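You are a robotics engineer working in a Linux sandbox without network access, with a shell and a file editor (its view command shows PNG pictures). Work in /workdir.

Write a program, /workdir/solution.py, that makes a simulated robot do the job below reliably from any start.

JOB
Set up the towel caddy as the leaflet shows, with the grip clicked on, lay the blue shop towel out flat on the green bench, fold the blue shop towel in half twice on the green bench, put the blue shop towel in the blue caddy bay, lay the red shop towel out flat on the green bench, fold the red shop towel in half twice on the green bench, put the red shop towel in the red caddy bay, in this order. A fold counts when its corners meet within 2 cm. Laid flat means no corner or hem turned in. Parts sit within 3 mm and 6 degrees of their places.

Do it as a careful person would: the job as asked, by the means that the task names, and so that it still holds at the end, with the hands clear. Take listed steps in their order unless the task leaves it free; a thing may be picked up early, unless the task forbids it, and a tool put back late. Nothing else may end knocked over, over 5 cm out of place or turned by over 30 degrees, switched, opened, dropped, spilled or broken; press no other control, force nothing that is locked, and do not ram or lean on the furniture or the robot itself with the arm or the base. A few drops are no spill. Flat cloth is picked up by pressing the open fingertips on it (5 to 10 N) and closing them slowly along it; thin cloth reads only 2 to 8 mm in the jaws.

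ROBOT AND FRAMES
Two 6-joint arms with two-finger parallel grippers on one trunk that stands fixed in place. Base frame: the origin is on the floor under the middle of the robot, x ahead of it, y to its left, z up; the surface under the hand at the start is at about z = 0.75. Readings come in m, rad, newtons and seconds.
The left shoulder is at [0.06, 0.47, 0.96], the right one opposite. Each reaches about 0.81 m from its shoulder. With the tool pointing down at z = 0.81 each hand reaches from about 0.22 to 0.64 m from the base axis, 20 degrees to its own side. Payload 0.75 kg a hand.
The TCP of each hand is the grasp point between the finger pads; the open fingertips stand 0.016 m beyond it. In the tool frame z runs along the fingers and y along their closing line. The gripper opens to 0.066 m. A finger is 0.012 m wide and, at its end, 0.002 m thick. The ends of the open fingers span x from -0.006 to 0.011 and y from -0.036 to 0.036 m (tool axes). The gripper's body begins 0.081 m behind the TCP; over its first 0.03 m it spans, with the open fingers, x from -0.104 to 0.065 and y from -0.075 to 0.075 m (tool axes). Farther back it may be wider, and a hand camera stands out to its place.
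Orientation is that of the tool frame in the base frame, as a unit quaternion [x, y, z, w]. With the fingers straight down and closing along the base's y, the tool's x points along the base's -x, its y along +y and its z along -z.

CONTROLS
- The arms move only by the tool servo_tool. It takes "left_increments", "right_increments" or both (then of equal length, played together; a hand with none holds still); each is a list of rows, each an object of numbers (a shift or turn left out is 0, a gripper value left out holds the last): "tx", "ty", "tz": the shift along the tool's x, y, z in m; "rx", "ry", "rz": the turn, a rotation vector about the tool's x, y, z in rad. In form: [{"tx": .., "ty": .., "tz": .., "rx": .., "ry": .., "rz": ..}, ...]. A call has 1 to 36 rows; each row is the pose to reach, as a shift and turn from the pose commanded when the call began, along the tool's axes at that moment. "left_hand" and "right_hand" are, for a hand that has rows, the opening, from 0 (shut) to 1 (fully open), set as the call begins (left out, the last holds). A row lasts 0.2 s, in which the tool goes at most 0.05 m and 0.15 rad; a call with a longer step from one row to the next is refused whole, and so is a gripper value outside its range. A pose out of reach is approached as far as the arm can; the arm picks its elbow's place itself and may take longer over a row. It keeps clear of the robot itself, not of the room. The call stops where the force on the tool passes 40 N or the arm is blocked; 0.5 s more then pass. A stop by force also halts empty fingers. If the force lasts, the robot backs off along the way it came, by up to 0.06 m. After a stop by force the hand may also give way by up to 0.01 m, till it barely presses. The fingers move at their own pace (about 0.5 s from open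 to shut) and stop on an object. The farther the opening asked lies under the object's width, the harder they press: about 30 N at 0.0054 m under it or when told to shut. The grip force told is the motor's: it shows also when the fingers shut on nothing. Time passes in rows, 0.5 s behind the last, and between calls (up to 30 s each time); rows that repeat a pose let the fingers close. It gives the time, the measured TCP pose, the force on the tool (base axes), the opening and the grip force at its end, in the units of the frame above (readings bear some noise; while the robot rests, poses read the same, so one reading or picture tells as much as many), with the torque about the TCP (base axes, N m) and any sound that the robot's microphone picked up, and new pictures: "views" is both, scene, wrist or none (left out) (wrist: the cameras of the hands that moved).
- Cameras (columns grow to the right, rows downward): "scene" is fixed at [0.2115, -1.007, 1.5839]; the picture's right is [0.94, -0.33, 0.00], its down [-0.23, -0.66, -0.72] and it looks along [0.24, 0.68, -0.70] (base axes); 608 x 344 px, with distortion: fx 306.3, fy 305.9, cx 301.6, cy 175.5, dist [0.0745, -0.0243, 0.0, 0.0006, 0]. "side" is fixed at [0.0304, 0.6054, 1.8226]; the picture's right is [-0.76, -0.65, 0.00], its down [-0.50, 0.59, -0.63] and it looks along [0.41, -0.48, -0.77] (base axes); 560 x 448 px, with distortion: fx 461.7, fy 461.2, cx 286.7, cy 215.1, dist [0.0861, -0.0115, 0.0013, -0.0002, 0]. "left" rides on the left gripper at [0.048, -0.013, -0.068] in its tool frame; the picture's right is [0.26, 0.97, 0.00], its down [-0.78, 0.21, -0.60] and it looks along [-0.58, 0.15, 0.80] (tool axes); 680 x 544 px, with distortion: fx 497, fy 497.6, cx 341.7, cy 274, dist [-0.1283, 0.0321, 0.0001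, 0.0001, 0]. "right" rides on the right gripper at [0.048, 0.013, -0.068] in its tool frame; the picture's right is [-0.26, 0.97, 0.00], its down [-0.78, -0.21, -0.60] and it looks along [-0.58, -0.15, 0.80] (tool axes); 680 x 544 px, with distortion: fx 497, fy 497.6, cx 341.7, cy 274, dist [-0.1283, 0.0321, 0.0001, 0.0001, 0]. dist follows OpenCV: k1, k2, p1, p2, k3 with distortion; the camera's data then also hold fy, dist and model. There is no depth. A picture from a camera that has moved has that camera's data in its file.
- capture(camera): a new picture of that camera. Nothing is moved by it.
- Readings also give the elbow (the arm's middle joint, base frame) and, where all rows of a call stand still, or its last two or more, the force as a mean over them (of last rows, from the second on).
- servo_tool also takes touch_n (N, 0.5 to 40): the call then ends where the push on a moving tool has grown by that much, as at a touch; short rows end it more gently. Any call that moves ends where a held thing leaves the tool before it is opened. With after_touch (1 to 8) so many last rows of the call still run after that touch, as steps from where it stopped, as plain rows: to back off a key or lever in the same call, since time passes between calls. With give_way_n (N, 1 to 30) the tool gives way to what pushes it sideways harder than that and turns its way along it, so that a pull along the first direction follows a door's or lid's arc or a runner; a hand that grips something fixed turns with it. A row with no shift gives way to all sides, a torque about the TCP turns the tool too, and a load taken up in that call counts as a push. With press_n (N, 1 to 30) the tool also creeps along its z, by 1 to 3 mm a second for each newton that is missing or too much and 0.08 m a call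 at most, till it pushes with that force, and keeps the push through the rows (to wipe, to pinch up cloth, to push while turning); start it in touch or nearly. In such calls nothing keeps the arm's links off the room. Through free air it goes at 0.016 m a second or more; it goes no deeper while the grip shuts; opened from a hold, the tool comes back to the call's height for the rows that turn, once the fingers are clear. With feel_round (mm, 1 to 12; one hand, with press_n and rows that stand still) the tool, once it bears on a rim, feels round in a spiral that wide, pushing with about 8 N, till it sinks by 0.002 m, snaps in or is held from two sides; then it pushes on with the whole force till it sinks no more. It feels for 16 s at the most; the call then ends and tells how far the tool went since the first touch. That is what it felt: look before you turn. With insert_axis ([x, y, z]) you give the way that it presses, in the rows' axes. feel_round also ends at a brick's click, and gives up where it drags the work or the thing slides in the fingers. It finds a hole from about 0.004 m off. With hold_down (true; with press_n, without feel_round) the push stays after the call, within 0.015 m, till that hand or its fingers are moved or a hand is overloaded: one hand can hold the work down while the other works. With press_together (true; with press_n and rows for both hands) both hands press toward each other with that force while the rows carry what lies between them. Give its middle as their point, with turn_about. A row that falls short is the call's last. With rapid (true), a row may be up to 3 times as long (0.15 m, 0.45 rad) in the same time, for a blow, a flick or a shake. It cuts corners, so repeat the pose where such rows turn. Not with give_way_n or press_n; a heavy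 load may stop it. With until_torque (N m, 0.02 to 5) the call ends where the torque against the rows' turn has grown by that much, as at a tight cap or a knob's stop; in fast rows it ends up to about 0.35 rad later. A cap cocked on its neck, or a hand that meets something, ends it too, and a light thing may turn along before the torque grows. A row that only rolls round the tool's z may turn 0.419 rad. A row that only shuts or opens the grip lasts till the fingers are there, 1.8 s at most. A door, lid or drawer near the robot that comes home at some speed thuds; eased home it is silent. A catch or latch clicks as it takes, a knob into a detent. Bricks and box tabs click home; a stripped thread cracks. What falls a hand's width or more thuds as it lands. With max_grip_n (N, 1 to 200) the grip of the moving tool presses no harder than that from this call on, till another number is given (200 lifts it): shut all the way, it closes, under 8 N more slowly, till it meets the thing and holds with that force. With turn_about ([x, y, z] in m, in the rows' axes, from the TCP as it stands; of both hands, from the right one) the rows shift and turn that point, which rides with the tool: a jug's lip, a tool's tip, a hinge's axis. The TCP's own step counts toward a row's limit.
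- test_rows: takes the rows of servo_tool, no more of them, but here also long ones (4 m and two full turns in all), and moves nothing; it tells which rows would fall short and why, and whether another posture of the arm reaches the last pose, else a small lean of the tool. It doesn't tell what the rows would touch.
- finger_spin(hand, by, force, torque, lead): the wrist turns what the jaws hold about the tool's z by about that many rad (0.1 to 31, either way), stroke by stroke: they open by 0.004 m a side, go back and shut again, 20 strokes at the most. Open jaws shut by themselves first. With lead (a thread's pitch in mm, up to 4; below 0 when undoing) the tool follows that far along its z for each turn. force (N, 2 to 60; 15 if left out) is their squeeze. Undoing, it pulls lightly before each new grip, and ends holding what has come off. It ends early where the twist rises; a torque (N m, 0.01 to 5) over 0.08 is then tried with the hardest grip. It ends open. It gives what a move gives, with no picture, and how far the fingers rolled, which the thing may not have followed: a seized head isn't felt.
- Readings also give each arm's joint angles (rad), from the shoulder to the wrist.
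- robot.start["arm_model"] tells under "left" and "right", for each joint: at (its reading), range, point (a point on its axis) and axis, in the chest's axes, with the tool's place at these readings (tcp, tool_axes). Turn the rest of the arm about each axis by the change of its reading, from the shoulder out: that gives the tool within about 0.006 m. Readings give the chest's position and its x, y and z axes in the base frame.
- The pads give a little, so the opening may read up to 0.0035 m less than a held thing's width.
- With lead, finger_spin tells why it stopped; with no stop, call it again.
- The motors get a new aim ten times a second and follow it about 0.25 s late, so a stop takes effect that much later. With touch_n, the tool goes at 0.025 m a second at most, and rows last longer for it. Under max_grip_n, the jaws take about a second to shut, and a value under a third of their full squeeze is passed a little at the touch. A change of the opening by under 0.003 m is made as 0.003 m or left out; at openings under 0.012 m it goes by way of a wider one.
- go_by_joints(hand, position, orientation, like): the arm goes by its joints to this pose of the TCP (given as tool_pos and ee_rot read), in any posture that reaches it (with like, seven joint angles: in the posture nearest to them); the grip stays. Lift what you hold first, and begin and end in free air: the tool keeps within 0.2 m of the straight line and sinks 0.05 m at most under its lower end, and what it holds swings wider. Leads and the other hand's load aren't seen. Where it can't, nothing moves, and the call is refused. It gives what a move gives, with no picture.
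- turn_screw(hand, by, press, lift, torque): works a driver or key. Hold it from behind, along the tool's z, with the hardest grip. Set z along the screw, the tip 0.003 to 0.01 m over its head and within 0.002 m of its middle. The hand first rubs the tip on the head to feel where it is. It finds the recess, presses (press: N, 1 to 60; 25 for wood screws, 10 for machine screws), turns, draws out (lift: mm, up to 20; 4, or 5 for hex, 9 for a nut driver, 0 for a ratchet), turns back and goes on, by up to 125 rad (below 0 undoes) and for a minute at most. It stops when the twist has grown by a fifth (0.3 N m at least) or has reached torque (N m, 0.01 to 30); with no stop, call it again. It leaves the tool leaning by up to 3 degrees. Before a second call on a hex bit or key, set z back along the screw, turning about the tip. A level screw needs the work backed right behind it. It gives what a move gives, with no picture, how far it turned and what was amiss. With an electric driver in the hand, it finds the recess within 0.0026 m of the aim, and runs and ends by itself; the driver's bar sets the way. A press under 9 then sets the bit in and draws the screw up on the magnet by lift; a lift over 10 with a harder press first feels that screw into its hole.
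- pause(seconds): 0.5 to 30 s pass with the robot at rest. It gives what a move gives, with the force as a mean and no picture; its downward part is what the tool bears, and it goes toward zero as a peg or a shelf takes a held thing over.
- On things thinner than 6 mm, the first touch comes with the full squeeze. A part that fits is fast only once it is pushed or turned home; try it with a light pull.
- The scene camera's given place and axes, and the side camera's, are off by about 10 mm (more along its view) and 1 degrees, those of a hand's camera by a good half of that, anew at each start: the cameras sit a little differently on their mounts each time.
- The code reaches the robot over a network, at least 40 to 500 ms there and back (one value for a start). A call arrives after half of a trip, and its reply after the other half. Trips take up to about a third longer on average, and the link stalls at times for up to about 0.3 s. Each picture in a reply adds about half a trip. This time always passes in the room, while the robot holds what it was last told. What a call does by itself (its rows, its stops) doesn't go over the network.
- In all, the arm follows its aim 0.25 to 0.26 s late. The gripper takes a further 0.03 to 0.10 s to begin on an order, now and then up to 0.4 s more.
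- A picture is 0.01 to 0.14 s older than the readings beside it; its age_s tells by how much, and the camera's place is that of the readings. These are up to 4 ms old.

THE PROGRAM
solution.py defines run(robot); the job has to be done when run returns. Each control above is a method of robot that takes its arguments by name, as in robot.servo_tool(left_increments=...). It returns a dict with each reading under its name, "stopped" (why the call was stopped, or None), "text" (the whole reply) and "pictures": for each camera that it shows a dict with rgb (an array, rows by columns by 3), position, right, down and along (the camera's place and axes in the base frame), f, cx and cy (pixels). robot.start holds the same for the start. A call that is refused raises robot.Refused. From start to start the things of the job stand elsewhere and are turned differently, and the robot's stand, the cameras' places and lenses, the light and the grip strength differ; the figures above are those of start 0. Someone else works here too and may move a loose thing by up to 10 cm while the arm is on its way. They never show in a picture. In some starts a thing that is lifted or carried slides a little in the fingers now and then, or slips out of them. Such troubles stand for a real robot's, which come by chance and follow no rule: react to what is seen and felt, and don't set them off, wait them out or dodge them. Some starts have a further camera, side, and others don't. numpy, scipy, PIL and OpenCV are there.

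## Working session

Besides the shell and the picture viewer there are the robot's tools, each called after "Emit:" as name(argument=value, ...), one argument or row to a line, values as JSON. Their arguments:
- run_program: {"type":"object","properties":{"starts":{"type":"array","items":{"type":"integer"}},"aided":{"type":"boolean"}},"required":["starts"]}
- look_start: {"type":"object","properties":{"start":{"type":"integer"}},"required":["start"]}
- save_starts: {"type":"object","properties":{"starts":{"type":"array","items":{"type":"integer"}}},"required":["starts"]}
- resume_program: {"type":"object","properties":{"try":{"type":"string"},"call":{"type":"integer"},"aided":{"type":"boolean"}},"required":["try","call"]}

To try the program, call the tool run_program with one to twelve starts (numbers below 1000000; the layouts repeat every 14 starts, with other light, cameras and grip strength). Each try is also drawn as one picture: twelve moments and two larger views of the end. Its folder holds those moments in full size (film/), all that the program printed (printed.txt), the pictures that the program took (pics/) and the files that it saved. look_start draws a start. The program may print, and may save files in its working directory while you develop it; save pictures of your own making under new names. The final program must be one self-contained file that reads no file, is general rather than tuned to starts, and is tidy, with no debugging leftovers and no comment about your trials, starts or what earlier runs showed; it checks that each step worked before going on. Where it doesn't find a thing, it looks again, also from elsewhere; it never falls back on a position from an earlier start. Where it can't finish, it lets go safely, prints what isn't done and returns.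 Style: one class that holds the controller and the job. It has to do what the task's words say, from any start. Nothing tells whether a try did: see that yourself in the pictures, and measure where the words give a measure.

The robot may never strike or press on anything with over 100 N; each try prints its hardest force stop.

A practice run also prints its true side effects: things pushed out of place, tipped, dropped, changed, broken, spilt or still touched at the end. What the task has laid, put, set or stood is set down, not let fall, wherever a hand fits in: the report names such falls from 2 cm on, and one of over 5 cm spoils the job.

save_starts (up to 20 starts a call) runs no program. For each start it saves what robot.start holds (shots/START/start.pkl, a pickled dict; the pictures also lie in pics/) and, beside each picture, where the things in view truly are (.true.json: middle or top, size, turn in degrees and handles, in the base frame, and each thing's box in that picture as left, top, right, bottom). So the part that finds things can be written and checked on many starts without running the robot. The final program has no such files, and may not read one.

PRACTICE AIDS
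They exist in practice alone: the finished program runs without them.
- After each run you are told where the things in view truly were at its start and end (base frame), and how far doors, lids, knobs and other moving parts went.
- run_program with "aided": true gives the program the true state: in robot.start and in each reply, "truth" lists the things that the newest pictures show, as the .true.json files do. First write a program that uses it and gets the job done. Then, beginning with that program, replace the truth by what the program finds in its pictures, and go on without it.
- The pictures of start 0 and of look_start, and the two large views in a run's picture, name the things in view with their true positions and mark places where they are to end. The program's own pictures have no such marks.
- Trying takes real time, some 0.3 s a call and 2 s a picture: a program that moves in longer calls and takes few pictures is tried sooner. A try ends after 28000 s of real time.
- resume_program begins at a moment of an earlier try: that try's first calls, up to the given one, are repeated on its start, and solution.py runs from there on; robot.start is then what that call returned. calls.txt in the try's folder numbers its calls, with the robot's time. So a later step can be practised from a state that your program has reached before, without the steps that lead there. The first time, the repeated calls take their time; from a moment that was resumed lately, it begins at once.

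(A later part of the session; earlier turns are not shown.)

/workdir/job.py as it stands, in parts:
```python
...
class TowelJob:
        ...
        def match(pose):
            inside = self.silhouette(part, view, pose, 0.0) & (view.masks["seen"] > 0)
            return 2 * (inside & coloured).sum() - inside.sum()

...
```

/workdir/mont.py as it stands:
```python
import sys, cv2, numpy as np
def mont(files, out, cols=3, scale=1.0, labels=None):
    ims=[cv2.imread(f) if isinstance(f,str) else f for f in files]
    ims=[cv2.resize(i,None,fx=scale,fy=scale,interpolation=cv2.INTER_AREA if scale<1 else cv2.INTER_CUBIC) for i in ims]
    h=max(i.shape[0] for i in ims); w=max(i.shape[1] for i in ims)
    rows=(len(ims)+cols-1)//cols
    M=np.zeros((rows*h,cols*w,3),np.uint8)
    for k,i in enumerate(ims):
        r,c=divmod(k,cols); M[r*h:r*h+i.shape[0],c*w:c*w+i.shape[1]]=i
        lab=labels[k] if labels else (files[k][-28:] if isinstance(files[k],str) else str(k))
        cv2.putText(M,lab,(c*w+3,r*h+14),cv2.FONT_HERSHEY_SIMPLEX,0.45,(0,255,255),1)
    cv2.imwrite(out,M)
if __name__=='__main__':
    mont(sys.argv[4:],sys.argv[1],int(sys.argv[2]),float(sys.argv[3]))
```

Emit:
run_program(
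  starts=[77,78,79,80,81,82,83,84,85,86,87,88],
  aided=true,
)

```text
start 77: the program ran to its end; ended at 568 s after 362 calls; force stops 0; side effects: none; picture: runs/061_start77/film.png
truly, at the start (base frame, m): towel caddy middle [0.423, -0.407, 0.772], turned -100.0 degrees; caddy divider middle [0.61, -0.44, 0.792], turned -100.0 degrees; blue name clip middle [0.287, -0.384, 0.776], turned -100.0 degrees; red name clip middle [0.381, -0.4, 0.776], turned -100.0 degrees; divider grip middle [0.472, -0.416, 0.769], turned -100.0 degrees; blue shop towel middle [0.296, 0.231, 0.768], its own corners [[0.32, 0.31, 0.751], [0.263, 0.245, 0.751], [0.245, 0.111, 0.751], [0.38, 0.222, 0.751]], 24% lying open; green bench top [0.52, -0.05, 0.75], turned -90.0 degrees; blue caddy bay top [0.324, -0.391, 0.756], turned -100.0 degrees; red shop towel middle [0.499, 0.257, 0.767], its own corners [[0.396, 0.221, 0.752], [0.456, 0.223, 0.751], [0.594, 0.3, 0.751], [0.478, 0.359, 0.751]], 28% lying open; red caddy bay top [0.515, -0.423, 0.756], turned -100.0 degrees; mug middle [0.39, -0.77, 0.972], turned -120.0 degrees
truly, at the end (base frame, m): towel caddy middle [0.423, -0.407, 0.772], turned -100.0 degrees; caddy divider middle [0.61, -0.44, 0.792], turned -100.0 degrees; blue name clip middle [0.26, -0.423, 0.776], turned -87.0 degrees; red name clip middle [0.386, -0.405, 0.776], turned -100.0 degrees; divider grip middle [0.472, -0.416, 0.769], turned -100.0 degrees; blue shop towel middle [0.324, -0.38, 0.766], its own corners [[0.392, -0.321, 0.765], [0.396, -0.325, 0.765], [0.4, -0.329, 0.761], [0.39, -0.332, 0.767]], 21% lying open; green bench top [0.52, -0.05, 0.75], turned -90.0 degrees; blue caddy bay top [0.324, -0.391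, 0.756], turned -100.0 degrees; red shop towel middle [0.319, 0.054, 0.762], its own corners [[0.272, -0.066, 0.764], [0.318, -0.04, 0.753], [0.423, 0.169, 0.76], [0.247, 0.178, 0.751]], 44% lying open; red caddy bay top [0.515, -0.423, 0.756], turned -100.0 degrees; mug middle [0.39, -0.77, 0.972], turned -120.0 degrees; mug middle [0.57, -0.75, 0.972], turned -160.0 degrees

start 78: the program ran to its end; ended at 895 s after 481 calls; force stops 0; side effects: none; picture: runs/061_start78/film.png
truly, at the start (base frame, m): towel caddy middle [0.422, -0.39, 0.772], turned -95.0 degrees; caddy divider middle [0.611, -0.407, 0.792], turned -95.0 degrees; blue name clip middle [0.285, -0.377, 0.776], turned -95.0 degrees; red name clip middle [0.38, -0.386, 0.776], turned -95.0 degrees; divider grip middle [0.472, -0.394, 0.769], turned -95.0 degrees; blue shop towel middle [0.296, 0.231, 0.768], its own corners [[0.32, 0.31, 0.751], [0.263, 0.245, 0.751], [0.245, 0.111, 0.751], [0.38, 0.222, 0.751]], 24% lying open; blue caddy bay top [0.323, -0.381, 0.756], turned -95.0 degrees; red shop towel middle [0.499, 0.257, 0.767], its own corners [[0.396, 0.221, 0.752], [0.456, 0.223, 0.751], [0.594, 0.3, 0.751], [0.478, 0.359, 0.751]], 28% lying open; red caddy bay top [0.516, -0.398, 0.756], turned -95.0 degrees
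truly, at the end (base frame, m): towel caddy middle [0.422, -0.39, 0.772], turned -95.0 degrees; caddy divider middle [0.611, -0.407, 0.792], turned -95.0 degrees; blue name clip middle [0.259, -0.419, 0.776], turned -90.0 degrees; red name clip middle [0.392, -0.405, 0.776], turned -98.0 degrees; divider grip middle [0.472, -0.394, 0.769], turned -95.0 degrees; blue shop towel middle [0.323, -0.372, 0.765], its own corners [[0.387, -0.306, 0.765], [0.388, -0.307, 0.764], [0.386, -0.302, 0.759], [0.381, -0.315, 0.766]], 23% lying open; green bench top [0.52, -0.05, 0.75], turned -90.0 degrees; blue caddy bay top [0.323, -0.381, 0.756], turned -95.0 degrees; red shop towel middle [0.482, -0.008, 0.754], its own corners [[0.409, 0.064, 0.751], [0.431, 0.061, 0.752], [0.439, 0.065, 0.751], [0.428, 0.066, 0.763]], 28% lying open; red caddy bay top [0.516, -0.398, 0.756], turned -95.0 degrees; mug middle [0.39, -0.77, 0.972], turned -120.0 degrees; mug middle [0.57, -0.75, 0.972], turned -160.0 degrees

start 79: the program ran to its end; ended at 588 s after 324 calls; force stops 1, the hardest at 40 N; side effects: none; picture: runs/061_start79/film.png
truly, at the start (base frame, m): towel caddy middle [0.417, -0.402, 0.772], turned -100.0 degrees; caddy divider middle [0.604, -0.435, 0.792], turned -100.0 degrees; blue name clip middle [0.281, -0.378, 0.776], turned -100.0 degrees; red name clip middle [0.375, -0.395, 0.776], turned -100.0 degrees; divider grip middle [0.466, -0.411, 0.769], turned -100.0 degrees; blue shop towel middle [0.297, 0.231, 0.768], its own corners [[0.32, 0.31, 0.751], [0.263, 0.245, 0.751], [0.245, 0.111, 0.751], [0.38, 0.222, 0.751]], 24% lying open; green bench top [0.52, -0.05, 0.75], turned -90.0 degrees; blue caddy bay top [0.318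, -0.385, 0.756], turned -100.0 degrees; red shop towel middle [0.499, 0.257, 0.767], its own corners [[0.396, 0.22, 0.752], [0.456, 0.223, 0.751], [0.594, 0.3, 0.751], [0.478, 0.359, 0.751]], 28% lying open; red caddy bay top [0.509, -0.418, 0.756], turned -100.0 degrees
truly, at the end (base frame, m): towel caddy middle [0.417, -0.402, 0.772], turned -100.0 degrees; caddy divider middle [0.604, -0.435, 0.792], turned -100.0 degrees; blue name clip middle [0.258, -0.403, 0.776], turned -84.0 degrees; red name clip middle [0.381, -0.413, 0.776], turned -99.0 degrees; divider grip middle [0.466, -0.411, 0.769], turned -100.0 degrees; blue shop towel middle [0.322, -0.367, 0.766], its own corners [[0.392, -0.306, 0.765], [0.396, -0.326, 0.764], [0.399, -0.31, 0.761], [0.393, -0.321, 0.77]], 22% lying open; green bench top [0.52, -0.05, 0.75], turned -90.0 degrees; blue caddy bay top [0.318, -0.385, 0.756], turned -100.0 degrees; red shop towel middle [0.419, 0.037, 0.76], its own corners [[0.316, 0.153, 0.751], [0.322, -0.001, 0.751], [0.545, -0.079, 0.76], [0.493, 0.166, 0.773]], 60% lying open; red caddy bay top [0.509, -0.418, 0.756], turned -100.0 degrees; mug middle [0.39, -0.77, 0.972], turned -120.0 degrees; mug middle [0.57, -0.75, 0.972], turned -160.0 degrees

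start 80: the program ran to its end; ended at 912 s after 546 calls; force stops 0; side effects: none; picture: runs/061_start80/film.png
truly, at the start (base frame, m): towel caddy middle [0.414, -0.405, 0.772], turned -104.0 degrees; caddy divider middle [0.599, -0.45, 0.792], turned -104.0 degrees; blue name clip middle [0.28, -0.373, 0.776], turned -104.0 degrees; red name clip middle [0.374, -0.396, 0.776], turned -104.0 degrees; divider grip middle [0.463, -0.417, 0.769], turned -104.0 degrees; blue shop towel middle [0.297, 0.231, 0.768], its own corners [[0.32, 0.31, 0.751], [0.263, 0.245, 0.751], [0.245, 0.111, 0.751], [0.38, 0.222, 0.751]], 24% lying open; green bench top [0.52, -0.05, 0.75], turned -90.0 degrees; blue caddy bay top [0.317, -0.382, 0.756], turned -104.0 degrees; red shop towel middle [0.499, 0.257, 0.767], its own corners [[0.396, 0.22, 0.752], [0.456, 0.223, 0.751], [0.594, 0.3, 0.751], [0.478, 0.359, 0.751]], 28% lying open; red caddy bay top [0.506, -0.427, 0.756], turned -104.0 degrees
truly, at the end (base frame, m): towel caddy middle [0.414, -0.405, 0.772], turned -104.0 degrees; caddy divider middle [0.599, -0.45, 0.792], turned -104.0 degrees; blue name clip middle [0.259, -0.428, 0.776], turned -116.0 degrees; red name clip middle [0.384, -0.416, 0.776], turned -114.0 degrees; divider grip middle [0.463, -0.417, 0.769], turned -104.0 degrees; blue shop towel middle [0.323, -0.374, 0.764], its own corners [[0.4, -0.326, 0.762], [0.379, -0.327, 0.772], [0.398, -0.328, 0.777], [0.397, -0.326, 0.768]], 22% lying open; green bench top [0.52, -0.05, 0.75], turned -90.0 degrees; blue caddy bay top [0.317, -0.382, 0.756], turned -104.0 degrees; red shop towel middle [0.488, -0.022, 0.756], its own corners [[0.425, -0.093, 0.751], [0.431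, -0.095, 0.754], [0.433, -0.096, 0.766], [0.441, -0.096, 0.753]], 26% lying open; red caddy bay top [0.506, -0.427, 0.756], turned -104.0 degrees; mug middle [0.39, -0.77, 0.972], turned -120.0 degrees; mug middle [0.57, -0.75, 0.972], turned -160.0 degrees

start 81: the program ran to its end; ended at 617 s after 399 calls; force stops 1, the hardest at 40 N; side effects: none; picture: runs/061_start81/film.png
truly, at the start (base frame, m): towel caddy middle [0.396, -0.402, 0.772], turned -87.0 degrees; caddy divider middle [0.586, -0.394, 0.792], turned -87.0 degrees; blue name clip middle [0.258, -0.408, 0.776], turned -87.0 degrees; red name clip middle [0.354, -0.404, 0.776], turned -87.0 degrees; divider grip middle [0.446, -0.4, 0.769], turned -87.0 degrees; blue shop towel middle [0.297, 0.231, 0.768], its own corners [[0.32, 0.31, 0.751], [0.263, 0.245, 0.751], [0.245, 0.111, 0.751], [0.38, 0.222, 0.751]], 24% lying open; green bench top [0.52, -0.05, 0.75], turned -90.0 degrees; blue caddy bay top [0.296, -0.406, 0.756], turned -87.0 degrees; red shop towel middle [0.499, 0.257, 0.767], its own corners [[0.396, 0.22, 0.752], [0.456, 0.223, 0.751], [0.594, 0.3, 0.751], [0.478, 0.359, 0.751]], 28% lying open; red caddy bay top [0.49, -0.398, 0.756], turned -87.0 degrees
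truly, at the end (base frame, m): towel caddy middle [0.396, -0.402, 0.772], turned -87.0 degrees; caddy divider middle [0.586, -0.394, 0.792], turned -87.0 degrees; blue name clip middle [0.256, -0.467, 0.776], turned -98.0 degrees; red name clip middle [0.369, -0.431, 0.776], turned -94.0 degrees; divider grip middle [0.446, -0.4, 0.769], turned -87.0 degrees; blue shop towel middle [0.298, -0.395, 0.764], its own corners [[0.362, -0.332, 0.757], [0.366, -0.349, 0.771], [0.363, -0.317, 0.764], [0.358, -0.332, 0.758]], 24% lying open; green bench top [0.52, -0.05, 0.75], turned -90.0 degrees; blue caddy bay top [0.296, -0.406, 0.756], turned -87.0 degrees; red shop towel middle [0.317, 0.005, 0.761], its own corners [[0.194, 0.04, 0.763], [0.238, -0.005, 0.751], [0.441, -0.1, 0.759], [0.436, 0.065, 0.752]], 43% lying open; red caddy bay top [0.49, -0.398, 0.756], turned -87.0 degrees; mug middle [0.39, -0.77, 0.972], turned -120.0 degrees; mug middle [0.57, -0.75, 0.972], turned -160.0 degrees

start 82: the program ran to its end; ended at 487 s after 285 calls; force stops 0; side effects: none; picture: runs/061_start82/film.png
truly, at the start (base frame, m): towel caddy middle [0.406, -0.404, 0.772], turned -95.0 degrees; caddy divider middle [0.595, -0.419, 0.792], turned -95.0 degrees; blue name clip middle [0.268, -0.393, 0.776], turned -95.0 degrees; red name clip middle [0.364, -0.401, 0.776], turned -95.0 degrees; divider grip middle [0.456, -0.408, 0.769], turned -95.0 degrees; blue shop towel middle [0.297, 0.231, 0.768], its own corners [[0.32, 0.31, 0.751], [0.263, 0.245, 0.751], [0.245, 0.111, 0.751], [0.38, 0.222, 0.751]], 24% lying open; green bench top [0.52, -0.05, 0.75], turned -90.0 degrees; blue caddy bay top [0.306, -0.396, 0.756], turned -95.0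 degrees; red shop towel middle [0.499, 0.257, 0.767], its own corners [[0.396, 0.22, 0.752], [0.456, 0.223, 0.751], [0.594, 0.3, 0.751], [0.478, 0.359, 0.751]], 28% lying open; red caddy bay top [0.499, -0.412, 0.756], turned -95.0 degrees
truly, at the end (base frame, m): towel caddy middle [0.406, -0.404, 0.772], turned -95.0 degrees; caddy divider middle [0.595, -0.419, 0.792], turned -95.0 degrees; blue name clip middle [0.268, -0.393, 0.776], turned -95.0 degrees; red name clip middle [0.364, -0.401, 0.776], turned -95.0 degrees; divider grip middle [0.456, -0.408, 0.769], turned -95.0 degrees; blue shop towel middle [0.567, -0.197, 0.757], its own corners [[0.412, -0.1, 0.751], [0.456, -0.299, 0.756], [0.658, -0.309, 0.761], [0.68, -0.055, 0.756]], 73% lying open; green bench top [0.52, -0.05, 0.75], turned -90.0 degrees; blue caddy bay top [0.306, -0.396, 0.756], turned -95.0 degrees; red shop towel middle [0.37, -0.028, 0.755], its own corners [[0.265, -0.171, 0.751], [0.433, -0.166, 0.756], [0.513, 0.089, 0.761], [0.244, 0.105, 0.751]], 82% lying open; red caddy bay top [0.499, -0.412, 0.756], turned -95.0 degrees; mug middle [0.39, -0.77, 0.972], turned -120.0 degrees; mug middle [0.57, -0.75, 0.972], turned -160.0 degrees

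start 83: the program ran to its end; ended at 473 s after 299 calls; force stops 0; side effects: none; picture: runs/061_start83/film.png
truly, at the start (base frame, m): towel caddy middle [0.405, -0.379, 0.772], turned -97.0 degrees; caddy divider middle [0.594, -0.402, 0.792], turned -97.0 degrees; blue name clip middle [0.268, -0.363, 0.776], turned -97.0 degrees; red name clip middle [0.364, -0.374, 0.776], turned -97.0 degrees; divider grip middle [0.455, -0.385, 0.769], turned -97.0 degrees; blue shop towel middle [0.296, 0.231, 0.768], its own corners [[0.32, 0.31, 0.751], [0.263, 0.245, 0.751], [0.245, 0.111, 0.751], [0.38, 0.222, 0.751]], 24% lying open; green bench top [0.52, -0.05, 0.75], turned -90.0 degrees; blue caddy bay top [0.306, -0.367, 0.756], turned -97.0 degrees; red shop towel middle [0.499, 0.257, 0.767], its own corners [[0.396, 0.221, 0.752], [0.456, 0.223, 0.751], [0.594, 0.3, 0.751], [0.478, 0.359, 0.751]], 28% lying open; red caddy bay top [0.499, -0.391, 0.756], turned -97.0 degrees; towel caddy leaflet middle [0.746, -0.374, 0.883], turned -91.0 degrees
truly, at the end (base frame, m): towel caddy middle [0.405, -0.379, 0.772], turned -97.0 degrees; caddy divider middle [0.594, -0.402, 0.792], turned -97.0 degrees; blue name clip middle [0.245, -0.401, 0.776], turned -88.0 degrees; red name clip middle [0.373, -0.383, 0.776], turned -104.0 degrees; divider grip middle [0.455, -0.385, 0.769], turned -97.0 degrees; blue shop towel middle [0.307, -0.355, 0.765], its own corners [[0.376, -0.295, 0.765], [0.381, -0.307, 0.765], [0.384, -0.306, 0.759], [0.357, -0.292, 0.765]], 22% lying open; green bench top [0.52, -0.05, 0.75], turned -90.0 degrees; blue caddy bay top [0.306, -0.367, 0.756], turned -97.0 degrees; red shop towel middle [0.381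, -0.011, 0.763], its own corners [[0.274, 0.031, 0.751], [0.309, 0.005, 0.751], [0.488, -0.122, 0.76], [0.492, 0.059, 0.751]], 38% lying open; red caddy bay top [0.499, -0.391, 0.756], turned -97.0 degrees; mug middle [0.39, -0.77, 0.972], turned -120.0 degrees; mug middle [0.57, -0.75, 0.972], turned -160.0 degrees

start 84: the program ran to its end; ended at 757 s after 482 calls; force stops 0; side effects: none; picture: runs/061_start84/film.png
truly, at the start (base frame, m): towel caddy middle [0.417, -0.388, 0.772], turned -86.0 degrees; caddy divider middle [0.607, -0.374, 0.792], turned -86.0 degrees; blue name clip middle [0.28, -0.398, 0.776], turned -86.0 degrees; red name clip middle [0.375, -0.391, 0.776], turned -86.0 degrees; divider grip middle [0.467, -0.384, 0.769], turned -86.0 degrees; blue shop towel middle [0.297, 0.231, 0.768], its own corners [[0.32, 0.31, 0.751], [0.263, 0.245, 0.751], [0.245, 0.111, 0.751], [0.38, 0.222, 0.751]], 24% lying open; green bench top [0.52, -0.05, 0.75], turned -90.0 degrees; blue caddy bay top [0.318, -0.395, 0.756], turned -86.0 degrees; red shop towel middle [0.499, 0.257, 0.767], its own corners [[0.396, 0.22, 0.752], [0.456, 0.223, 0.751], [0.594, 0.3, 0.751], [0.478, 0.359, 0.751]], 28% lying open; red caddy bay top [0.511, -0.381, 0.756], turned -86.0 degrees
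truly, at the end (base frame, m): towel caddy middle [0.417, -0.388, 0.772], turned -86.0 degrees; caddy divider middle [0.607, -0.374, 0.792], turned -86.0 degrees; blue name clip middle [0.281, -0.46, 0.776], turned -85.0 degrees; red name clip middle [0.388, -0.402, 0.776], turned -92.0 degrees; divider grip middle [0.467, -0.384, 0.769], turned -86.0 degrees; blue shop towel middle [0.315, -0.387, 0.763], its own corners [[0.374, -0.313, 0.762], [0.376, -0.322, 0.762], [0.377, -0.319, 0.761], [0.375, -0.327, 0.765]], 23% lying open; green bench top [0.52, -0.05, 0.75], turned -90.0 degrees; blue caddy bay top [0.318, -0.395, 0.756], turned -86.0 degrees; red shop towel middle [0.478, -0.014, 0.754], its own corners [[0.399, 0.041, 0.753], [0.419, 0.055, 0.759], [0.426, 0.059, 0.751], [0.413, 0.049, 0.761]], 27% lying open; red caddy bay top [0.511, -0.381, 0.756], turned -86.0 degrees; mug middle [0.39, -0.77, 0.972], turned -120.0 degrees; mug middle [0.57, -0.75, 0.972], turned -160.0 degrees

start 85: the program ran to its end; ended at 953 s after 517 calls; force stops 0; side effects: none; picture: runs/061_start85/film.png
truly, at the start (base frame, m): towel caddy middle [0.417, -0.382, 0.772], turned -82.0 degrees; caddy divider middle [0.605, -0.355, 0.792], turned -82.0 degrees; blue name clip middle [0.28, -0.401, 0.776], turned -82.0 degrees; red name clip middle [0.375, -0.388, 0.776], turned -82.0 degrees; divider grip middle [0.466, -0.375, 0.769], turned -82.0 degrees; blue shop towel middle [0.297, 0.231, 0.768], its own corners [[0.32, 0.31, 0.751], [0.263, 0.245, 0.751], [0.245, 0.111, 0.751], [0.38, 0.222, 0.751]], 24% lying open; green bench top [0.52, -0.05, 0.75], turned -90.0 degrees; blue caddy bay top [0.318, -0.396, 0.756], turned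 -82.0 degrees; red shop towel middle [0.499, 0.257, 0.767], its own corners [[0.396, 0.22, 0.752], [0.456, 0.223, 0.751], [0.594, 0.3, 0.751], [0.478, 0.359, 0.751]], 28% lying open; red caddy bay top [0.51, -0.369, 0.756], turned -82.0 degrees; towel caddy leaflet middle [0.759, -0.38, 0.883], turned -90.0 degrees
truly, at the end (base frame, m): towel caddy middle [0.417, -0.382, 0.772], turned -82.0 degrees; caddy divider middle [0.605, -0.355, 0.792], turned -82.0 degrees; blue name clip middle [0.267, -0.439, 0.776], turned -73.0 degrees; red name clip middle [0.39, -0.403, 0.776], turned -89.0 degrees; divider grip middle [0.466, -0.375, 0.769], turned -82.0 degrees; blue shop towel middle [0.317, -0.386, 0.765], its own corners [[0.372, -0.311, 0.757], [0.37, -0.329, 0.767], [0.364, -0.308, 0.768], [0.374, -0.31, 0.758]], 23% lying open; green bench top [0.52, -0.05, 0.75], turned -90.0 degrees; blue caddy bay top [0.318, -0.396, 0.756], turned -82.0 degrees; red shop towel middle [0.478, -0.004, 0.755], its own corners [[0.398, 0.049, 0.751], [0.437, 0.074, 0.757], [0.435, 0.075, 0.751], [0.408, 0.053, 0.753]], 27% lying open; red caddy bay top [0.51, -0.369, 0.756], turned -82.0 degrees; mug middle [0.39, -0.77, 0.972], turned -120.0 degrees; mug middle [0.57, -0.75, 0.972], turned -160.0 degrees

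start 86: the program ran to its end; ended at 523 s after 334 calls; force stops 0; side effects: none; picture: runs/061_start86/film.png
truly, at the start (base frame, m): towel caddy middle [0.427, -0.388, 0.772], turned -96.0 degrees; caddy divider middle [0.616, -0.408, 0.792], turned -96.0 degrees; blue name clip middle [0.29, -0.374, 0.776], turned -96.0 degrees; red name clip middle [0.385, -0.384, 0.776], turned -96.0 degrees; divider grip middle [0.477, -0.393, 0.769], turned -96.0 degrees; blue shop towel middle [0.297, 0.231, 0.768], its own corners [[0.32, 0.31, 0.751], [0.263, 0.245, 0.751], [0.245, 0.111, 0.751], [0.38, 0.222, 0.751]], 24% lying open; blue caddy bay top [0.328, -0.378, 0.756], turned -96.0 degrees; red shop towel middle [0.499, 0.257, 0.767], its own corners [[0.396, 0.22, 0.752], [0.456, 0.223, 0.751], [0.594, 0.3, 0.751], [0.478, 0.359, 0.751]], 28% lying open; red caddy bay top [0.52, -0.398, 0.756], turned -96.0 degrees
truly, at the end (base frame, m): towel caddy middle [0.427, -0.388, 0.772], turned -96.0 degrees; caddy divider middle [0.616, -0.408, 0.792], turned -96.0 degrees; blue name clip middle [0.269, -0.411, 0.776], turned -94.0 degrees; red name clip middle [0.393, -0.395, 0.776], turned -95.0 degrees; divider grip middle [0.477, -0.393, 0.769], turned -96.0 degrees; blue shop towel middle [0.328, -0.37, 0.766], its own corners [[0.393, -0.303, 0.765], [0.402, -0.32, 0.766], [0.402, -0.32, 0.758], [0.393, -0.318, 0.776]], 22% lying open; green bench top [0.52, -0.05, 0.75], turned -90.0 degrees; blue caddy bay top [0.328, -0.378, 0.756], turned -96.0 degrees; red shop towel middle [0.371, -0.028, 0.761], its own corners [[0.258, 0.009, 0.768], [0.298, -0.022, 0.754], [0.48, -0.14, 0.758], [0.484, 0.041, 0.751]], 41% lying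 open; red caddy bay top [0.52, -0.398, 0.756], turned -96.0 degrees; mug middle [0.39, -0.77, 0.972], turned -120.0 degrees; mug middle [0.57, -0.75, 0.972], turned -160.0 degrees

start 87: the program ran to its end; ended at 700 s after 381 calls; force stops 0; side effects: none; picture: runs/061_start87/film.png
truly, at the start (base frame, m): towel caddy middle [0.408, -0.375, 0.772], turned -91.0 degrees; caddy divider middle [0.598, -0.376, 0.792], turned -91.0 degrees; blue name clip middle [0.27, -0.373, 0.776], turned -91.0 degrees; red name clip middle [0.366, -0.374, 0.776], turned -91.0 degrees; divider grip middle [0.458, -0.375, 0.769], turned -91.0 degrees; blue shop towel middle [0.297, 0.231, 0.768], its own corners [[0.32, 0.31, 0.751], [0.263, 0.245, 0.751], [0.245, 0.111, 0.751], [0.38, 0.222, 0.751]], 24% lying open; green bench top [0.52, -0.05, 0.75], turned -90.0 degrees; blue caddy bay top [0.308, -0.374, 0.756], turned -91.0 degrees; red shop towel middle [0.499, 0.257, 0.767], its own corners [[0.396, 0.22, 0.752], [0.456, 0.223, 0.751], [0.594, 0.3, 0.751], [0.478, 0.359, 0.751]], 28% lying open; red caddy bay top [0.502, -0.376, 0.756], turned -91.0 degrees; towel caddy leaflet middle [0.735, -0.35, 0.883], turned -91.0 degrees
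truly, at the end (base frame, m): towel caddy middle [0.408, -0.375, 0.772], turned -91.0 degrees; caddy divider middle [0.598, -0.376, 0.792], turned -91.0 degrees; blue name clip middle [0.265, -0.423, 0.776], turned -91.0 degrees; red name clip middle [0.377, -0.381, 0.776], turned -99.0 degrees; divider grip middle [0.458, -0.375, 0.769], turned -91.0 degrees; blue shop towel middle [0.308, -0.363, 0.765], its own corners [[0.372, -0.298, 0.763], [0.375, -0.303, 0.763], [0.374, -0.301, 0.761], [0.37, -0.309, 0.766]], 21% lying open; green bench top [0.52, -0.05, 0.75], turned -90.0 degrees; blue caddy bay top [0.308, -0.374, 0.756], turned -91.0 degrees; red shop towel middle [0.394, -0.025, 0.756], its own corners [[0.332, -0.166, 0.753], [0.485, -0.133, 0.756], [0.468, 0.104, 0.753], [0.27, 0.075, 0.764]], 68% lying open; red caddy bay top [0.502, -0.376, 0.756], turned -91.0 degrees; mug middle [0.39, -0.77, 0.972], turned -120.0 degrees; mug middle [0.57, -0.75, 0.972], turned -160.0 degrees

start 88: the program ran to its end; ended at 789 s after 512 calls; force stops 0; side effects: none; picture: runs/061_start88/film.png
truly, at the start (base frame, m): towel caddy middle [0.429, -0.403, 0.772], turned -94.0 degrees; caddy divider middle [0.618, -0.418, 0.792], turned -94.0 degrees; blue name clip middle [0.291, -0.393, 0.776], turned -94.0 degrees; red name clip middle [0.387, -0.4, 0.776], turned -94.0 degrees; divider grip middle [0.479, -0.407, 0.769], turned -94.0 degrees; blue shop towel middle [0.297, 0.231, 0.768], its own corners [[0.32, 0.31, 0.751], [0.263, 0.245, 0.751], [0.245, 0.111, 0.751], [0.38, 0.222, 0.751]], 24% lying open; green bench top [0.52, -0.05, 0.75], turned -90.0 degrees; blue caddy bay top [0.329, -0.396, 0.756], turned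 -94.0 degrees; red shop towel middle [0.499, 0.257, 0.767], its own corners [[0.396, 0.22, 0.752], [0.456, 0.223, 0.751], [0.594, 0.3, 0.751], [0.478, 0.359, 0.751]], 28% lying open; red caddy bay top [0.522, -0.411, 0.756], turned -94.0 degrees
truly, at the end (base frame, m): towel caddy middle [0.429, -0.403, 0.772], turned -94.0 degrees; caddy divider middle [0.618, -0.418, 0.792], turned -94.0 degrees; blue name clip middle [0.271, -0.436, 0.776], turned -78.0 degrees; red name clip middle [0.396, -0.411, 0.776], turned -96.0 degrees; divider grip middle [0.479, -0.407, 0.769], turned -94.0 degrees; blue shop towel middle [0.327, -0.385, 0.766], its own corners [[0.392, -0.321, 0.764], [0.39, -0.319, 0.763], [0.392, -0.32, 0.758], [0.391, -0.332, 0.765]], 22% lying open; green bench top [0.52, -0.05, 0.75], turned -90.0 degrees; blue caddy bay top [0.329, -0.396, 0.756], turned -94.0 degrees; red shop towel middle [0.477, -0.007, 0.755], its own corners [[0.414, 0.057, 0.767], [0.415, 0.058, 0.764], [0.415, 0.064, 0.757], [0.425, 0.065, 0.752]], 26% lying open; red caddy bay top [0.522, -0.411, 0.756], turned -94.0 degrees; mug middle [0.39, -0.77, 0.972], turned -120.0 degrees; mug middle [0.57, -0.75, 0.972], turned -160.0 degrees
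```

```bash
cd /workdir; python3 an5.py 061 direct lift; python3 an6.py 061 | cut -c1-230
```

```text
77 z [6,1,1,3] top-bot before turn [7,6] strip x-mid [138,131,-143,-137] y [-1,-2,2,2] drawn in [-29,-26,24,26] plumb z [31,28,15,30] end [8,23,13] [-6,-8,-7]
78 z [7,1,1,3] top-bot before turn [3,2] strip x-mid [147,144,-131,-129] y [-6,-6,7,5] drawn in [-26,-25,29,32] plumb z [32,32,38,42] end [4,12,5] [-2,-3,-4]
78 z [11,1,1,10] top-bot before turn [4,7] strip x-mid [142,139,-135,-129] y [-4,0,2,2] drawn in [-25,-23,29,33] plumb z [38,34,13,32] end [8,30,11] [-4,-1,1]
79 z [4,1,1,9] top-bot before turn [5,5] strip x-mid [141,136,-140,-134] y [-5,-7,5,6] drawn in [-21,-19,22,25] plumb z [29,30,12,29] end [2,22,10] [-4,-13,-6]
80 z [9,4,8,14] top-bot before turn [1,5] strip x-mid [129,128,-144,-138] y [12,17,-9,-21] drawn in [-25,-25,32,32] plumb z [34,31,32,41] end [6,6,0] [1,4,-6]
80 z [3,1,1,9] top-bot before turn [-2,0] strip x-mid [140,143,-131,-132] y [14,10,-12,-10] drawn in [-26,-25,29,30] plumb z [45,33,33,35] end [16,10,8] [3,1,0]
81 z [10,2,3,10] top-bot before turn [-15,17] strip x-mid [120,135,-153,-136] y [20,8,-16,-12] drawn in [-31,-29,34,42] plumb z [34,31,14,53] end [-7,15,-17] [5,4,16]
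83 z [5,1,1,3] top-bot before turn [3,0] strip x-mid [140,137,-136,-136] y [0,-3,2,1] drawn in [-26,-26,30,34] plumb z [34,34,33,38] end [3,7,8] [-4,-5,-7]
84 z [1,1,1,3] top-bot before turn [5,5] strip x-mid [144,139,-134,-131] y [-6,-12,10,8] drawn in [-27,-25,31,31] plumb z [30,32,16,33] end [2,21,11] [-6,-14,-9]
84 z [9,1,1,5] top-bot before turn [6,5] strip x-mid [142,138,-136,-131] y [-6,-2,4,4] drawn in [-28,-27,30,30] plumb z [36,34,16,36] end [7,27,13] [-4,-18,-10]
85 z [9,2,3,7] top-bot before turn [-8,13] strip x-mid [121,131,-154,-141] y [17,3,-9,-10] drawn in [-24,-29,26,27] plumb z [30,32,17,39] end [-15,15,-8] [1,-16,-8]
85 z [17,1,1,3] top-bot before turn [1,8] strip x-mid [131,131,-144,-137] y [-6,-3,5,4] drawn in [-28,-30,23,29] plumb z [46,51,17,31] end [-2,37,27] [-1,-26,-22]
86 z [7,1,2,11] top-bot before turn [7,6] strip x-mid [146,139,-135,-129] y [-3,-3,4,2] drawn in [-24,-19,29,32] plumb z [29,30,14,27] end [2,19,6] [-2,-11,-9]
87 z [2,1,1,4] top-bot before turn [2,2] strip x-mid [138,136,-139,-137] y [-6,-4,7,3] drawn in [-26,-26,32,33] plumb z [35,35,31,35] end [1,13,6] [-2,-2,-3]
88 z [7,1,1,3] top-bot before turn [4,4] strip x-mid [140,137,-140,-136] y [-2,-4,4,1] drawn in [-27,-25,22,32] plumb z [34,32,28,40] end [7,5,0] [-4,1,-2]
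88 z [12,1,6,10] top-bot before turn [-2,-2] strip x-mid [126,128,-143,-143] y [14,16,-14,-16] drawn in [-34,-24,26,25] plumb z [40,33,30,32] end [10,10,11] [-1,-7,-8]Traceback (most recent call last):
  File "/workdir/an5.py", line 6, in <module>
    L=open(d+'/log.txt').read().split('\n'); T=eval(L[0].split('TUNE')[1]) if 'TUNE' in L[0] else {}
                                               ~~~~^^^^^^^^^^^^^^^^^^^^^^^
  File "<string>", line 1
    {'bites': [0.04, 0.066], 'insets': [0.02, 0.02], 'way': 1, 'lean': 1.0, 'shift': 0.0, 'scoop': 0.054, 'tilt': 0.05, 'force': 4, 'release': 0.6, 'steps': 14, 'passes': 4, 'redo': False, 'until': 3, 'edge': 0.005, 'direct': False, 'inset': 0.011, 'flip': 1, 'lift': 0.1} red inset 0.018
                                                                                                                                                                                                                                                                                 ^^^
SyntaxError: invalid syntax
```

```bash
cd /workdir; sed -i "s/eval(L\[0\].split('TUNE')\[1\])/eval(L[0].split('TUNE')[1].split('}')[0]+'}')/" an5.py; python3 an5.py 061 direct lift | sed -e 's/ bay21[0-9]//'; python3 an7.py 061 | cut -c1-200
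```

```text
== 061_start77 direct=False lift=0.1
 bN:.23 bN:.25 b0:.92 b0:.93 b0:.93 |F1 hang[-3,2] gap[6,9] z6 [25,18]>1 b1 |F2 hang[-3,-16,-1] x[8,23,13] y[-6,-8,-7] z[1,4,1,8] MAX 24 [40,36]>2 b2 bay13
 rN:.27 rN:.36 rN:.37 !lost early rN:.39 rN:.43 rN:.43 !FAILED
== 061_start78 direct=True lift=0.15
 bN:.23 bN:.25 b0:.93 b0:.96 b0:.95 |F1 hang[-5,-2] gap[3,7] z7 [19,19]>1 b1 |F2 hang[0,6,10] x[4,12,5] y[-2,-3,-4] z[1,5,6,8] MAX 13 [35,43]>2 b2 bay16
 rN:.27 rN:.34 rN:.37 rN:.37 r0:.98 r0:.97 r0:.97 |F1 hang[-3,2] gap[12,10] z10 [19,21]>1 r1 |F2 hang[-4,-25,-6] x[8,30,11] y[-4,-1,1] z[1,2,1,13] MAX 30 [37,30]>2
== 061_start79 direct=False lift=0.15
 bN:.23 bN:.25 !40 N b0:.93 b0:.95 b0:.95 !jammed |F1 hang[-3,0] gap[9,7] z9 [20,26]>1 b1 !jammed |F2 hang[1,-17,0] x[2,22,10] y[-4,-13,-6] z[1,6,1,14] MAX 26 [105,36]>2 b2 bay20
 rN:.27 rN:.36 rN:.58 rN:.58 rN:.58 rN:.58 !FAILED
== 061_start80 direct=False lift=0.15
 bN:.23 bN:.26 b0:.94 b0:.95 b0:.95 bN:.89 b0:.96 b0:.96 b0:.95 |F1 hang[3,8] gap[7,14] z14 [21,27]>1 b1 |F2 hang[-3,-2,7] x[6,6,0] y[1,4,-6] z[2,7,16,17] MAX 16 [41,41]>2 b2 bay32
 rN:.27 rN:.36 rN:.53 r0:.94 r0:.96 r0:.96 |F1 hang[-4,4] gap[5,8] z9 [27,21]>1 r1 |F2 hang[-12,-12,-10] x[16,10,8] y[3,1,0] z[3,1,4,16] MAX 17 [34,43]>2
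== 061_start81 direct=True lift=0.15
 bN:.23 bN:.25 !40 N bN:.90 b0:.94 b0:.96 b0:.96 |F1 hang[13,2] gap[20,18] z10 [27,23]>1 b1 !jammed |F2 hang[3,-17,22] x[7,22,-10] y[-5,-1,11] z[1,1,5,11] MAX 35 [35,39]>2 b2 bay32
 rN:.27 rN:.32 rN:.36 rN:.38 rN:.40 rN:.41 !FAILED
== 061_start82 direct=False lift=0.15
 bN:.23 bN:.25 b0:.94 bN:.93 bN:.93 bN:.93 bN:.93 !FAILED
 rN:.27 rN:.33 rN:.50 rN:.53 rN:.76 rN:.82 !FAILED
== 061_start83 direct=False lift=0.15
 bN:.23 bN:.25 b0:.94 b0:.96 b0:.97 |F1 hang[-2,2] gap[3,6] z5 [23,20]>1 b1 |F2 hang[0,-1,4] x[3,7,8] y[-4,-5,-7] z[1,6,7,10] MAX 14 [38,35]>2 b2 bay35
 rN:.27 rN:.37 rN:.37 rN:.37 rN:.37 rN:.37 !FAILED
== 061_start84 direct=True lift=0.1
 bN:.23 bN:.25 b0:.94 b0:.94 b0:.94 |F1 hang[-4,1] gap[6,8] z3 [22,26]>1 b1 |F2 hang[-14,2,3] x[21,2,11] y[-14,-6,-9] z[5,1,6,6] MAX 26 [48,35]>2 b2 bay14
 rN:.27 rN:.36 rN:.37 rN:.37 r0:.97 r0:.98 r0:.98 |F1 hang[0,1] gap[6,10] z9 [29,19]>1 r1 |F2 hang[-2,-20,0] x[7,27,13] y[-4,-18,-10] z[1,9,3,11] MAX 33 [38,35]>2
== 061_start85 direct=False lift=0.1
 bN:.23 bN:.25 bN:.91 bN:.78 b0:.94 b0:.96 b0:.95 |F1 hang[-14,4] gap[19,13] z9 [20,19]>1 b1 |F2 hang[2,-13,9] x[-15,15,-8] y[1,-16,-8] z[1,1,5,7] MAX 35 [34,32]>2 b2 bay23
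 rN:.27 rN:.32 rN:.58 r0:.96 r0:.97 r0:.97 |F1 hang[-2,0] gap[8,17] z18 [20,20]>1 r1 |F2 hang[5,-29,-15] x[-2,37,27] y[-1,-26,-22] z[1,7,1,3] MAX 47 [37,32]>2
== 061_start86 direct=False lift=0.1
 bN:.23 bN:.25 b0:.94 b0:.96 b0:.95 |F1 hang[-3,-2] gap[11,8] z10 [19,24]>1 b1 !jammed |F2 hang[1,-15,-2] x[2,19,6] y[-2,-11,-9] z[1,9,5,17] MAX 22 [38,41]>2 b2 bay20
 rN:.26 rN:.31 rN:.35 rN:.40 rN:.40 rN:.40 !FAILED
== 061_start87 direct=True lift=0.1
 bN:.23 bN:.25 b0:.94 b0:.96 b0:.95 |F1 hang[-3,-3] gap[6,3] z4 [23,25]>1 b1 |F2 hang[0,-4,0] x[1,13,6] y[-2,-2,-3] z[4,4,2,9] MAX 13 [36,34]>2 b2 bay14
 rN:.27 rN:.37 rN:.36 rN:.63 rN:.67 rN:.67 !FAILED
== 061_start88 direct=False lift=0.1
 bN:.23 bN:.25 b0:.94 b0:.96 b0:.96 |F1 hang[-3,0] gap[5,7] z7 [25,25]>1 b1 |F2 hang[-2,-6,6] x[7,5,0] y[-4,1,-2] z[1,5,5,9] MAX 9 [36,42]>2 b2 bay13
 rN:.27 rN:.33 rN:.37 rN:.61 rN:.90 r0:.99 r0:.99 r0:.97 |F1 hang[-2,-1] gap[11,5] z12 [27,21]>1 r1 |F2 hang[-7,-10,-8] x[10,10,11] y[-1,-7,-8] z[2,7,14,17] MAX 20 [42,34]>2
77 [3, 2, 0, 1] flat n [128,125,-142,-138] z [1,5,2,1] shear flat [-13,-13] pinched [-12,-14] plumb [-5,-11] [3,-2] hang [-8,-13] end [-6,-7] x [-1,2] z [3,6,1,1]
78 [3, 2, 0, 1] flat n [133,135,-136,-134] z [1,5,3,3] shear flat [-6,-4] pinched [-6,-5] plumb [0,-4] [5,2] hang [-6,-11] end [-2,-3] x [-1,0] z [3,7,1,1]
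78 [3, 2, 0, 1] flat n [134,135,-136,-135] z [8,9,1,5] shear flat [-5,-3] pinched [-6,-4] plumb [-4,-4] [3,-2] hang [-6,-4] end [-7,-4] x [-2,-3] z [10,10,1,1]
79 [3, 2, 0, 1] flat n [133,127,-140,-142] z [7,4,2,3] shear flat [-17,-14] pinched [-13,-12] plumb [-7,-11] [3,0] hang [-7,-12] end [-5,-5] x [0,3] z [9,4,1,1]
80 [3, 2, 0, 1] flat n [136,138,-130,-119] z [7,1,1,6] shear flat [0,-4] pinched [-2,-4] plumb [-1,-6] [-3,-8] hang [-3,-4] end [-1,-5] x [-4,-12] z [3,8,9,14]
80 [3, 2, 0, 1] flat n [128,134,-139,-138] z [1,7,1,6] shear flat [1,4] pinched [0,2] plumb [2,1] [4,-4] hang [0,-5] end [-2,0] x [-4,-1] z [3,9,1,1]
81 [3, 2, 0, 1] flat n [138,138,-130,-133] z [1,5,1,5] shear flat [-9,-8] pinched [-13,-14] plumb [-14,-19] [-13,-2] hang [-17,-20] end [-14,-17] x [-13,1] z [9,3,2,10]
83 [3, 2, 0, 1] flat n [132,132,-140,-137] z [1,4,2,3] shear flat [0,-5] pinched [-4,-6] plumb [-1,-8] [2,-2] hang [0,-9] end [0,-3] x [-2,4] z [3,5,1,1]
84 [3, 2, 0, 1] flat n [132,125,-137,-136] z [1,1,2,2] shear flat [-17,-16] pinched [-13,-14] plumb [-6,-15] [4,-1] hang [-6,-13] end [-5,-5] x [-3,6] z [3,1,1,1]
84 [3, 2, 0, 1] flat n [138,135,-136,-138] z [3,8,1,6] shear flat [-8,-3] pinched [-7,-8] plumb [-3,-5] [0,-1] hang [-5,-6] end [-5,-6] x [-1,-3] z [5,9,1,1]
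85 [3, 2, 0, 1] flat n [133,135,-138,-134] z [1,5,1,1] shear flat [0,-2] pinched [-7,-6] plumb [-9,-12] [-14,-4] hang [-10,-14] end [-8,-13] x [-16,-2] z [9,4,2,7]
85 [3, 2, 0, 1] flat n [128,127,-144,-143] z [1,14,1,4] shear flat [-5,1] pinched [-4,1] plumb [-3,-3] [2,0] hang [-6,-3] end [-8,0] x [-1,-3] z [3,18,1,1]
86 [3, 2, 0, 1] flat n [131,131,-138,-136] z [9,6,1,3] shear flat [-6,-6] pinched [-6,-6] plumb [-3,-9] [3,2] hang [-4,-14] end [-6,-7] x [-1,2] z [10,7,1,3]
87 [3, 2, 0, 1] flat n [127,125,-144,-142] z [2,1,2,3] shear flat [-9,-5] pinched [-8,-8] plumb [-4,-7] [3,3] hang [-2,-10] end [-2,-2] x [-5,-2] z [4,2,1,1]
88 [3, 2, 0, 1] flat n [129,128,-141,-141] z [1,5,1,1] shear flat [-7,-7] pinched [-9,-9] plumb [-4,-10] [3,0] hang [-4,-10] end [-4,-4] x [-3,2] z [3,7,1,1]
88 [2, 1, 3, 0] flat n [135,134,-135,-134] z [6,1,7,5] shear flat [-1,0] pinched [-2,0] plumb [0,3] [2,1] hang [-1,3] end [2,2] x [-2,-2] z [1,6,12,10]
```

```bash
cd /workdir; cat > rm.py <<'E'
# montage of one colour's states: rm.py RUN colour first count [starts]
import sys,glob,re
from mont import mont
import numpy as np
run,col,a,n=sys.argv[1],sys.argv[2],int(sys.argv[3]),int(sys.argv[4]); F=[];L=[]
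D=[d for d in sorted(glob.glob(f'runs/{run}*'),key=lambda d:int(d.split('start')[1])) if len(sys.argv)<6 or d.split('start')[1] in sys.argv[5].split(',')]
for d in D:
    N=[int(re.match(r'\[(\d+)',l)[1]) for l in open(d+'/log.txt') if 'SEEN '+col in l][a:a+n]
    for k in range(n):
        F.append(f'{d}/o_{N[k]:03d}.png' if k<len(N) else np.zeros((400,400,3),np.uint8)); L.append(f"{d.split('start')[1]} {N[k] if k<len(N) else ''}")
cols=n*max(1,6//n); mont(F,'v/a.png',cols,min(1,1600/400/cols),L)
E
python3 rm.py 061 red 2 3
```

```text
(no output)
```

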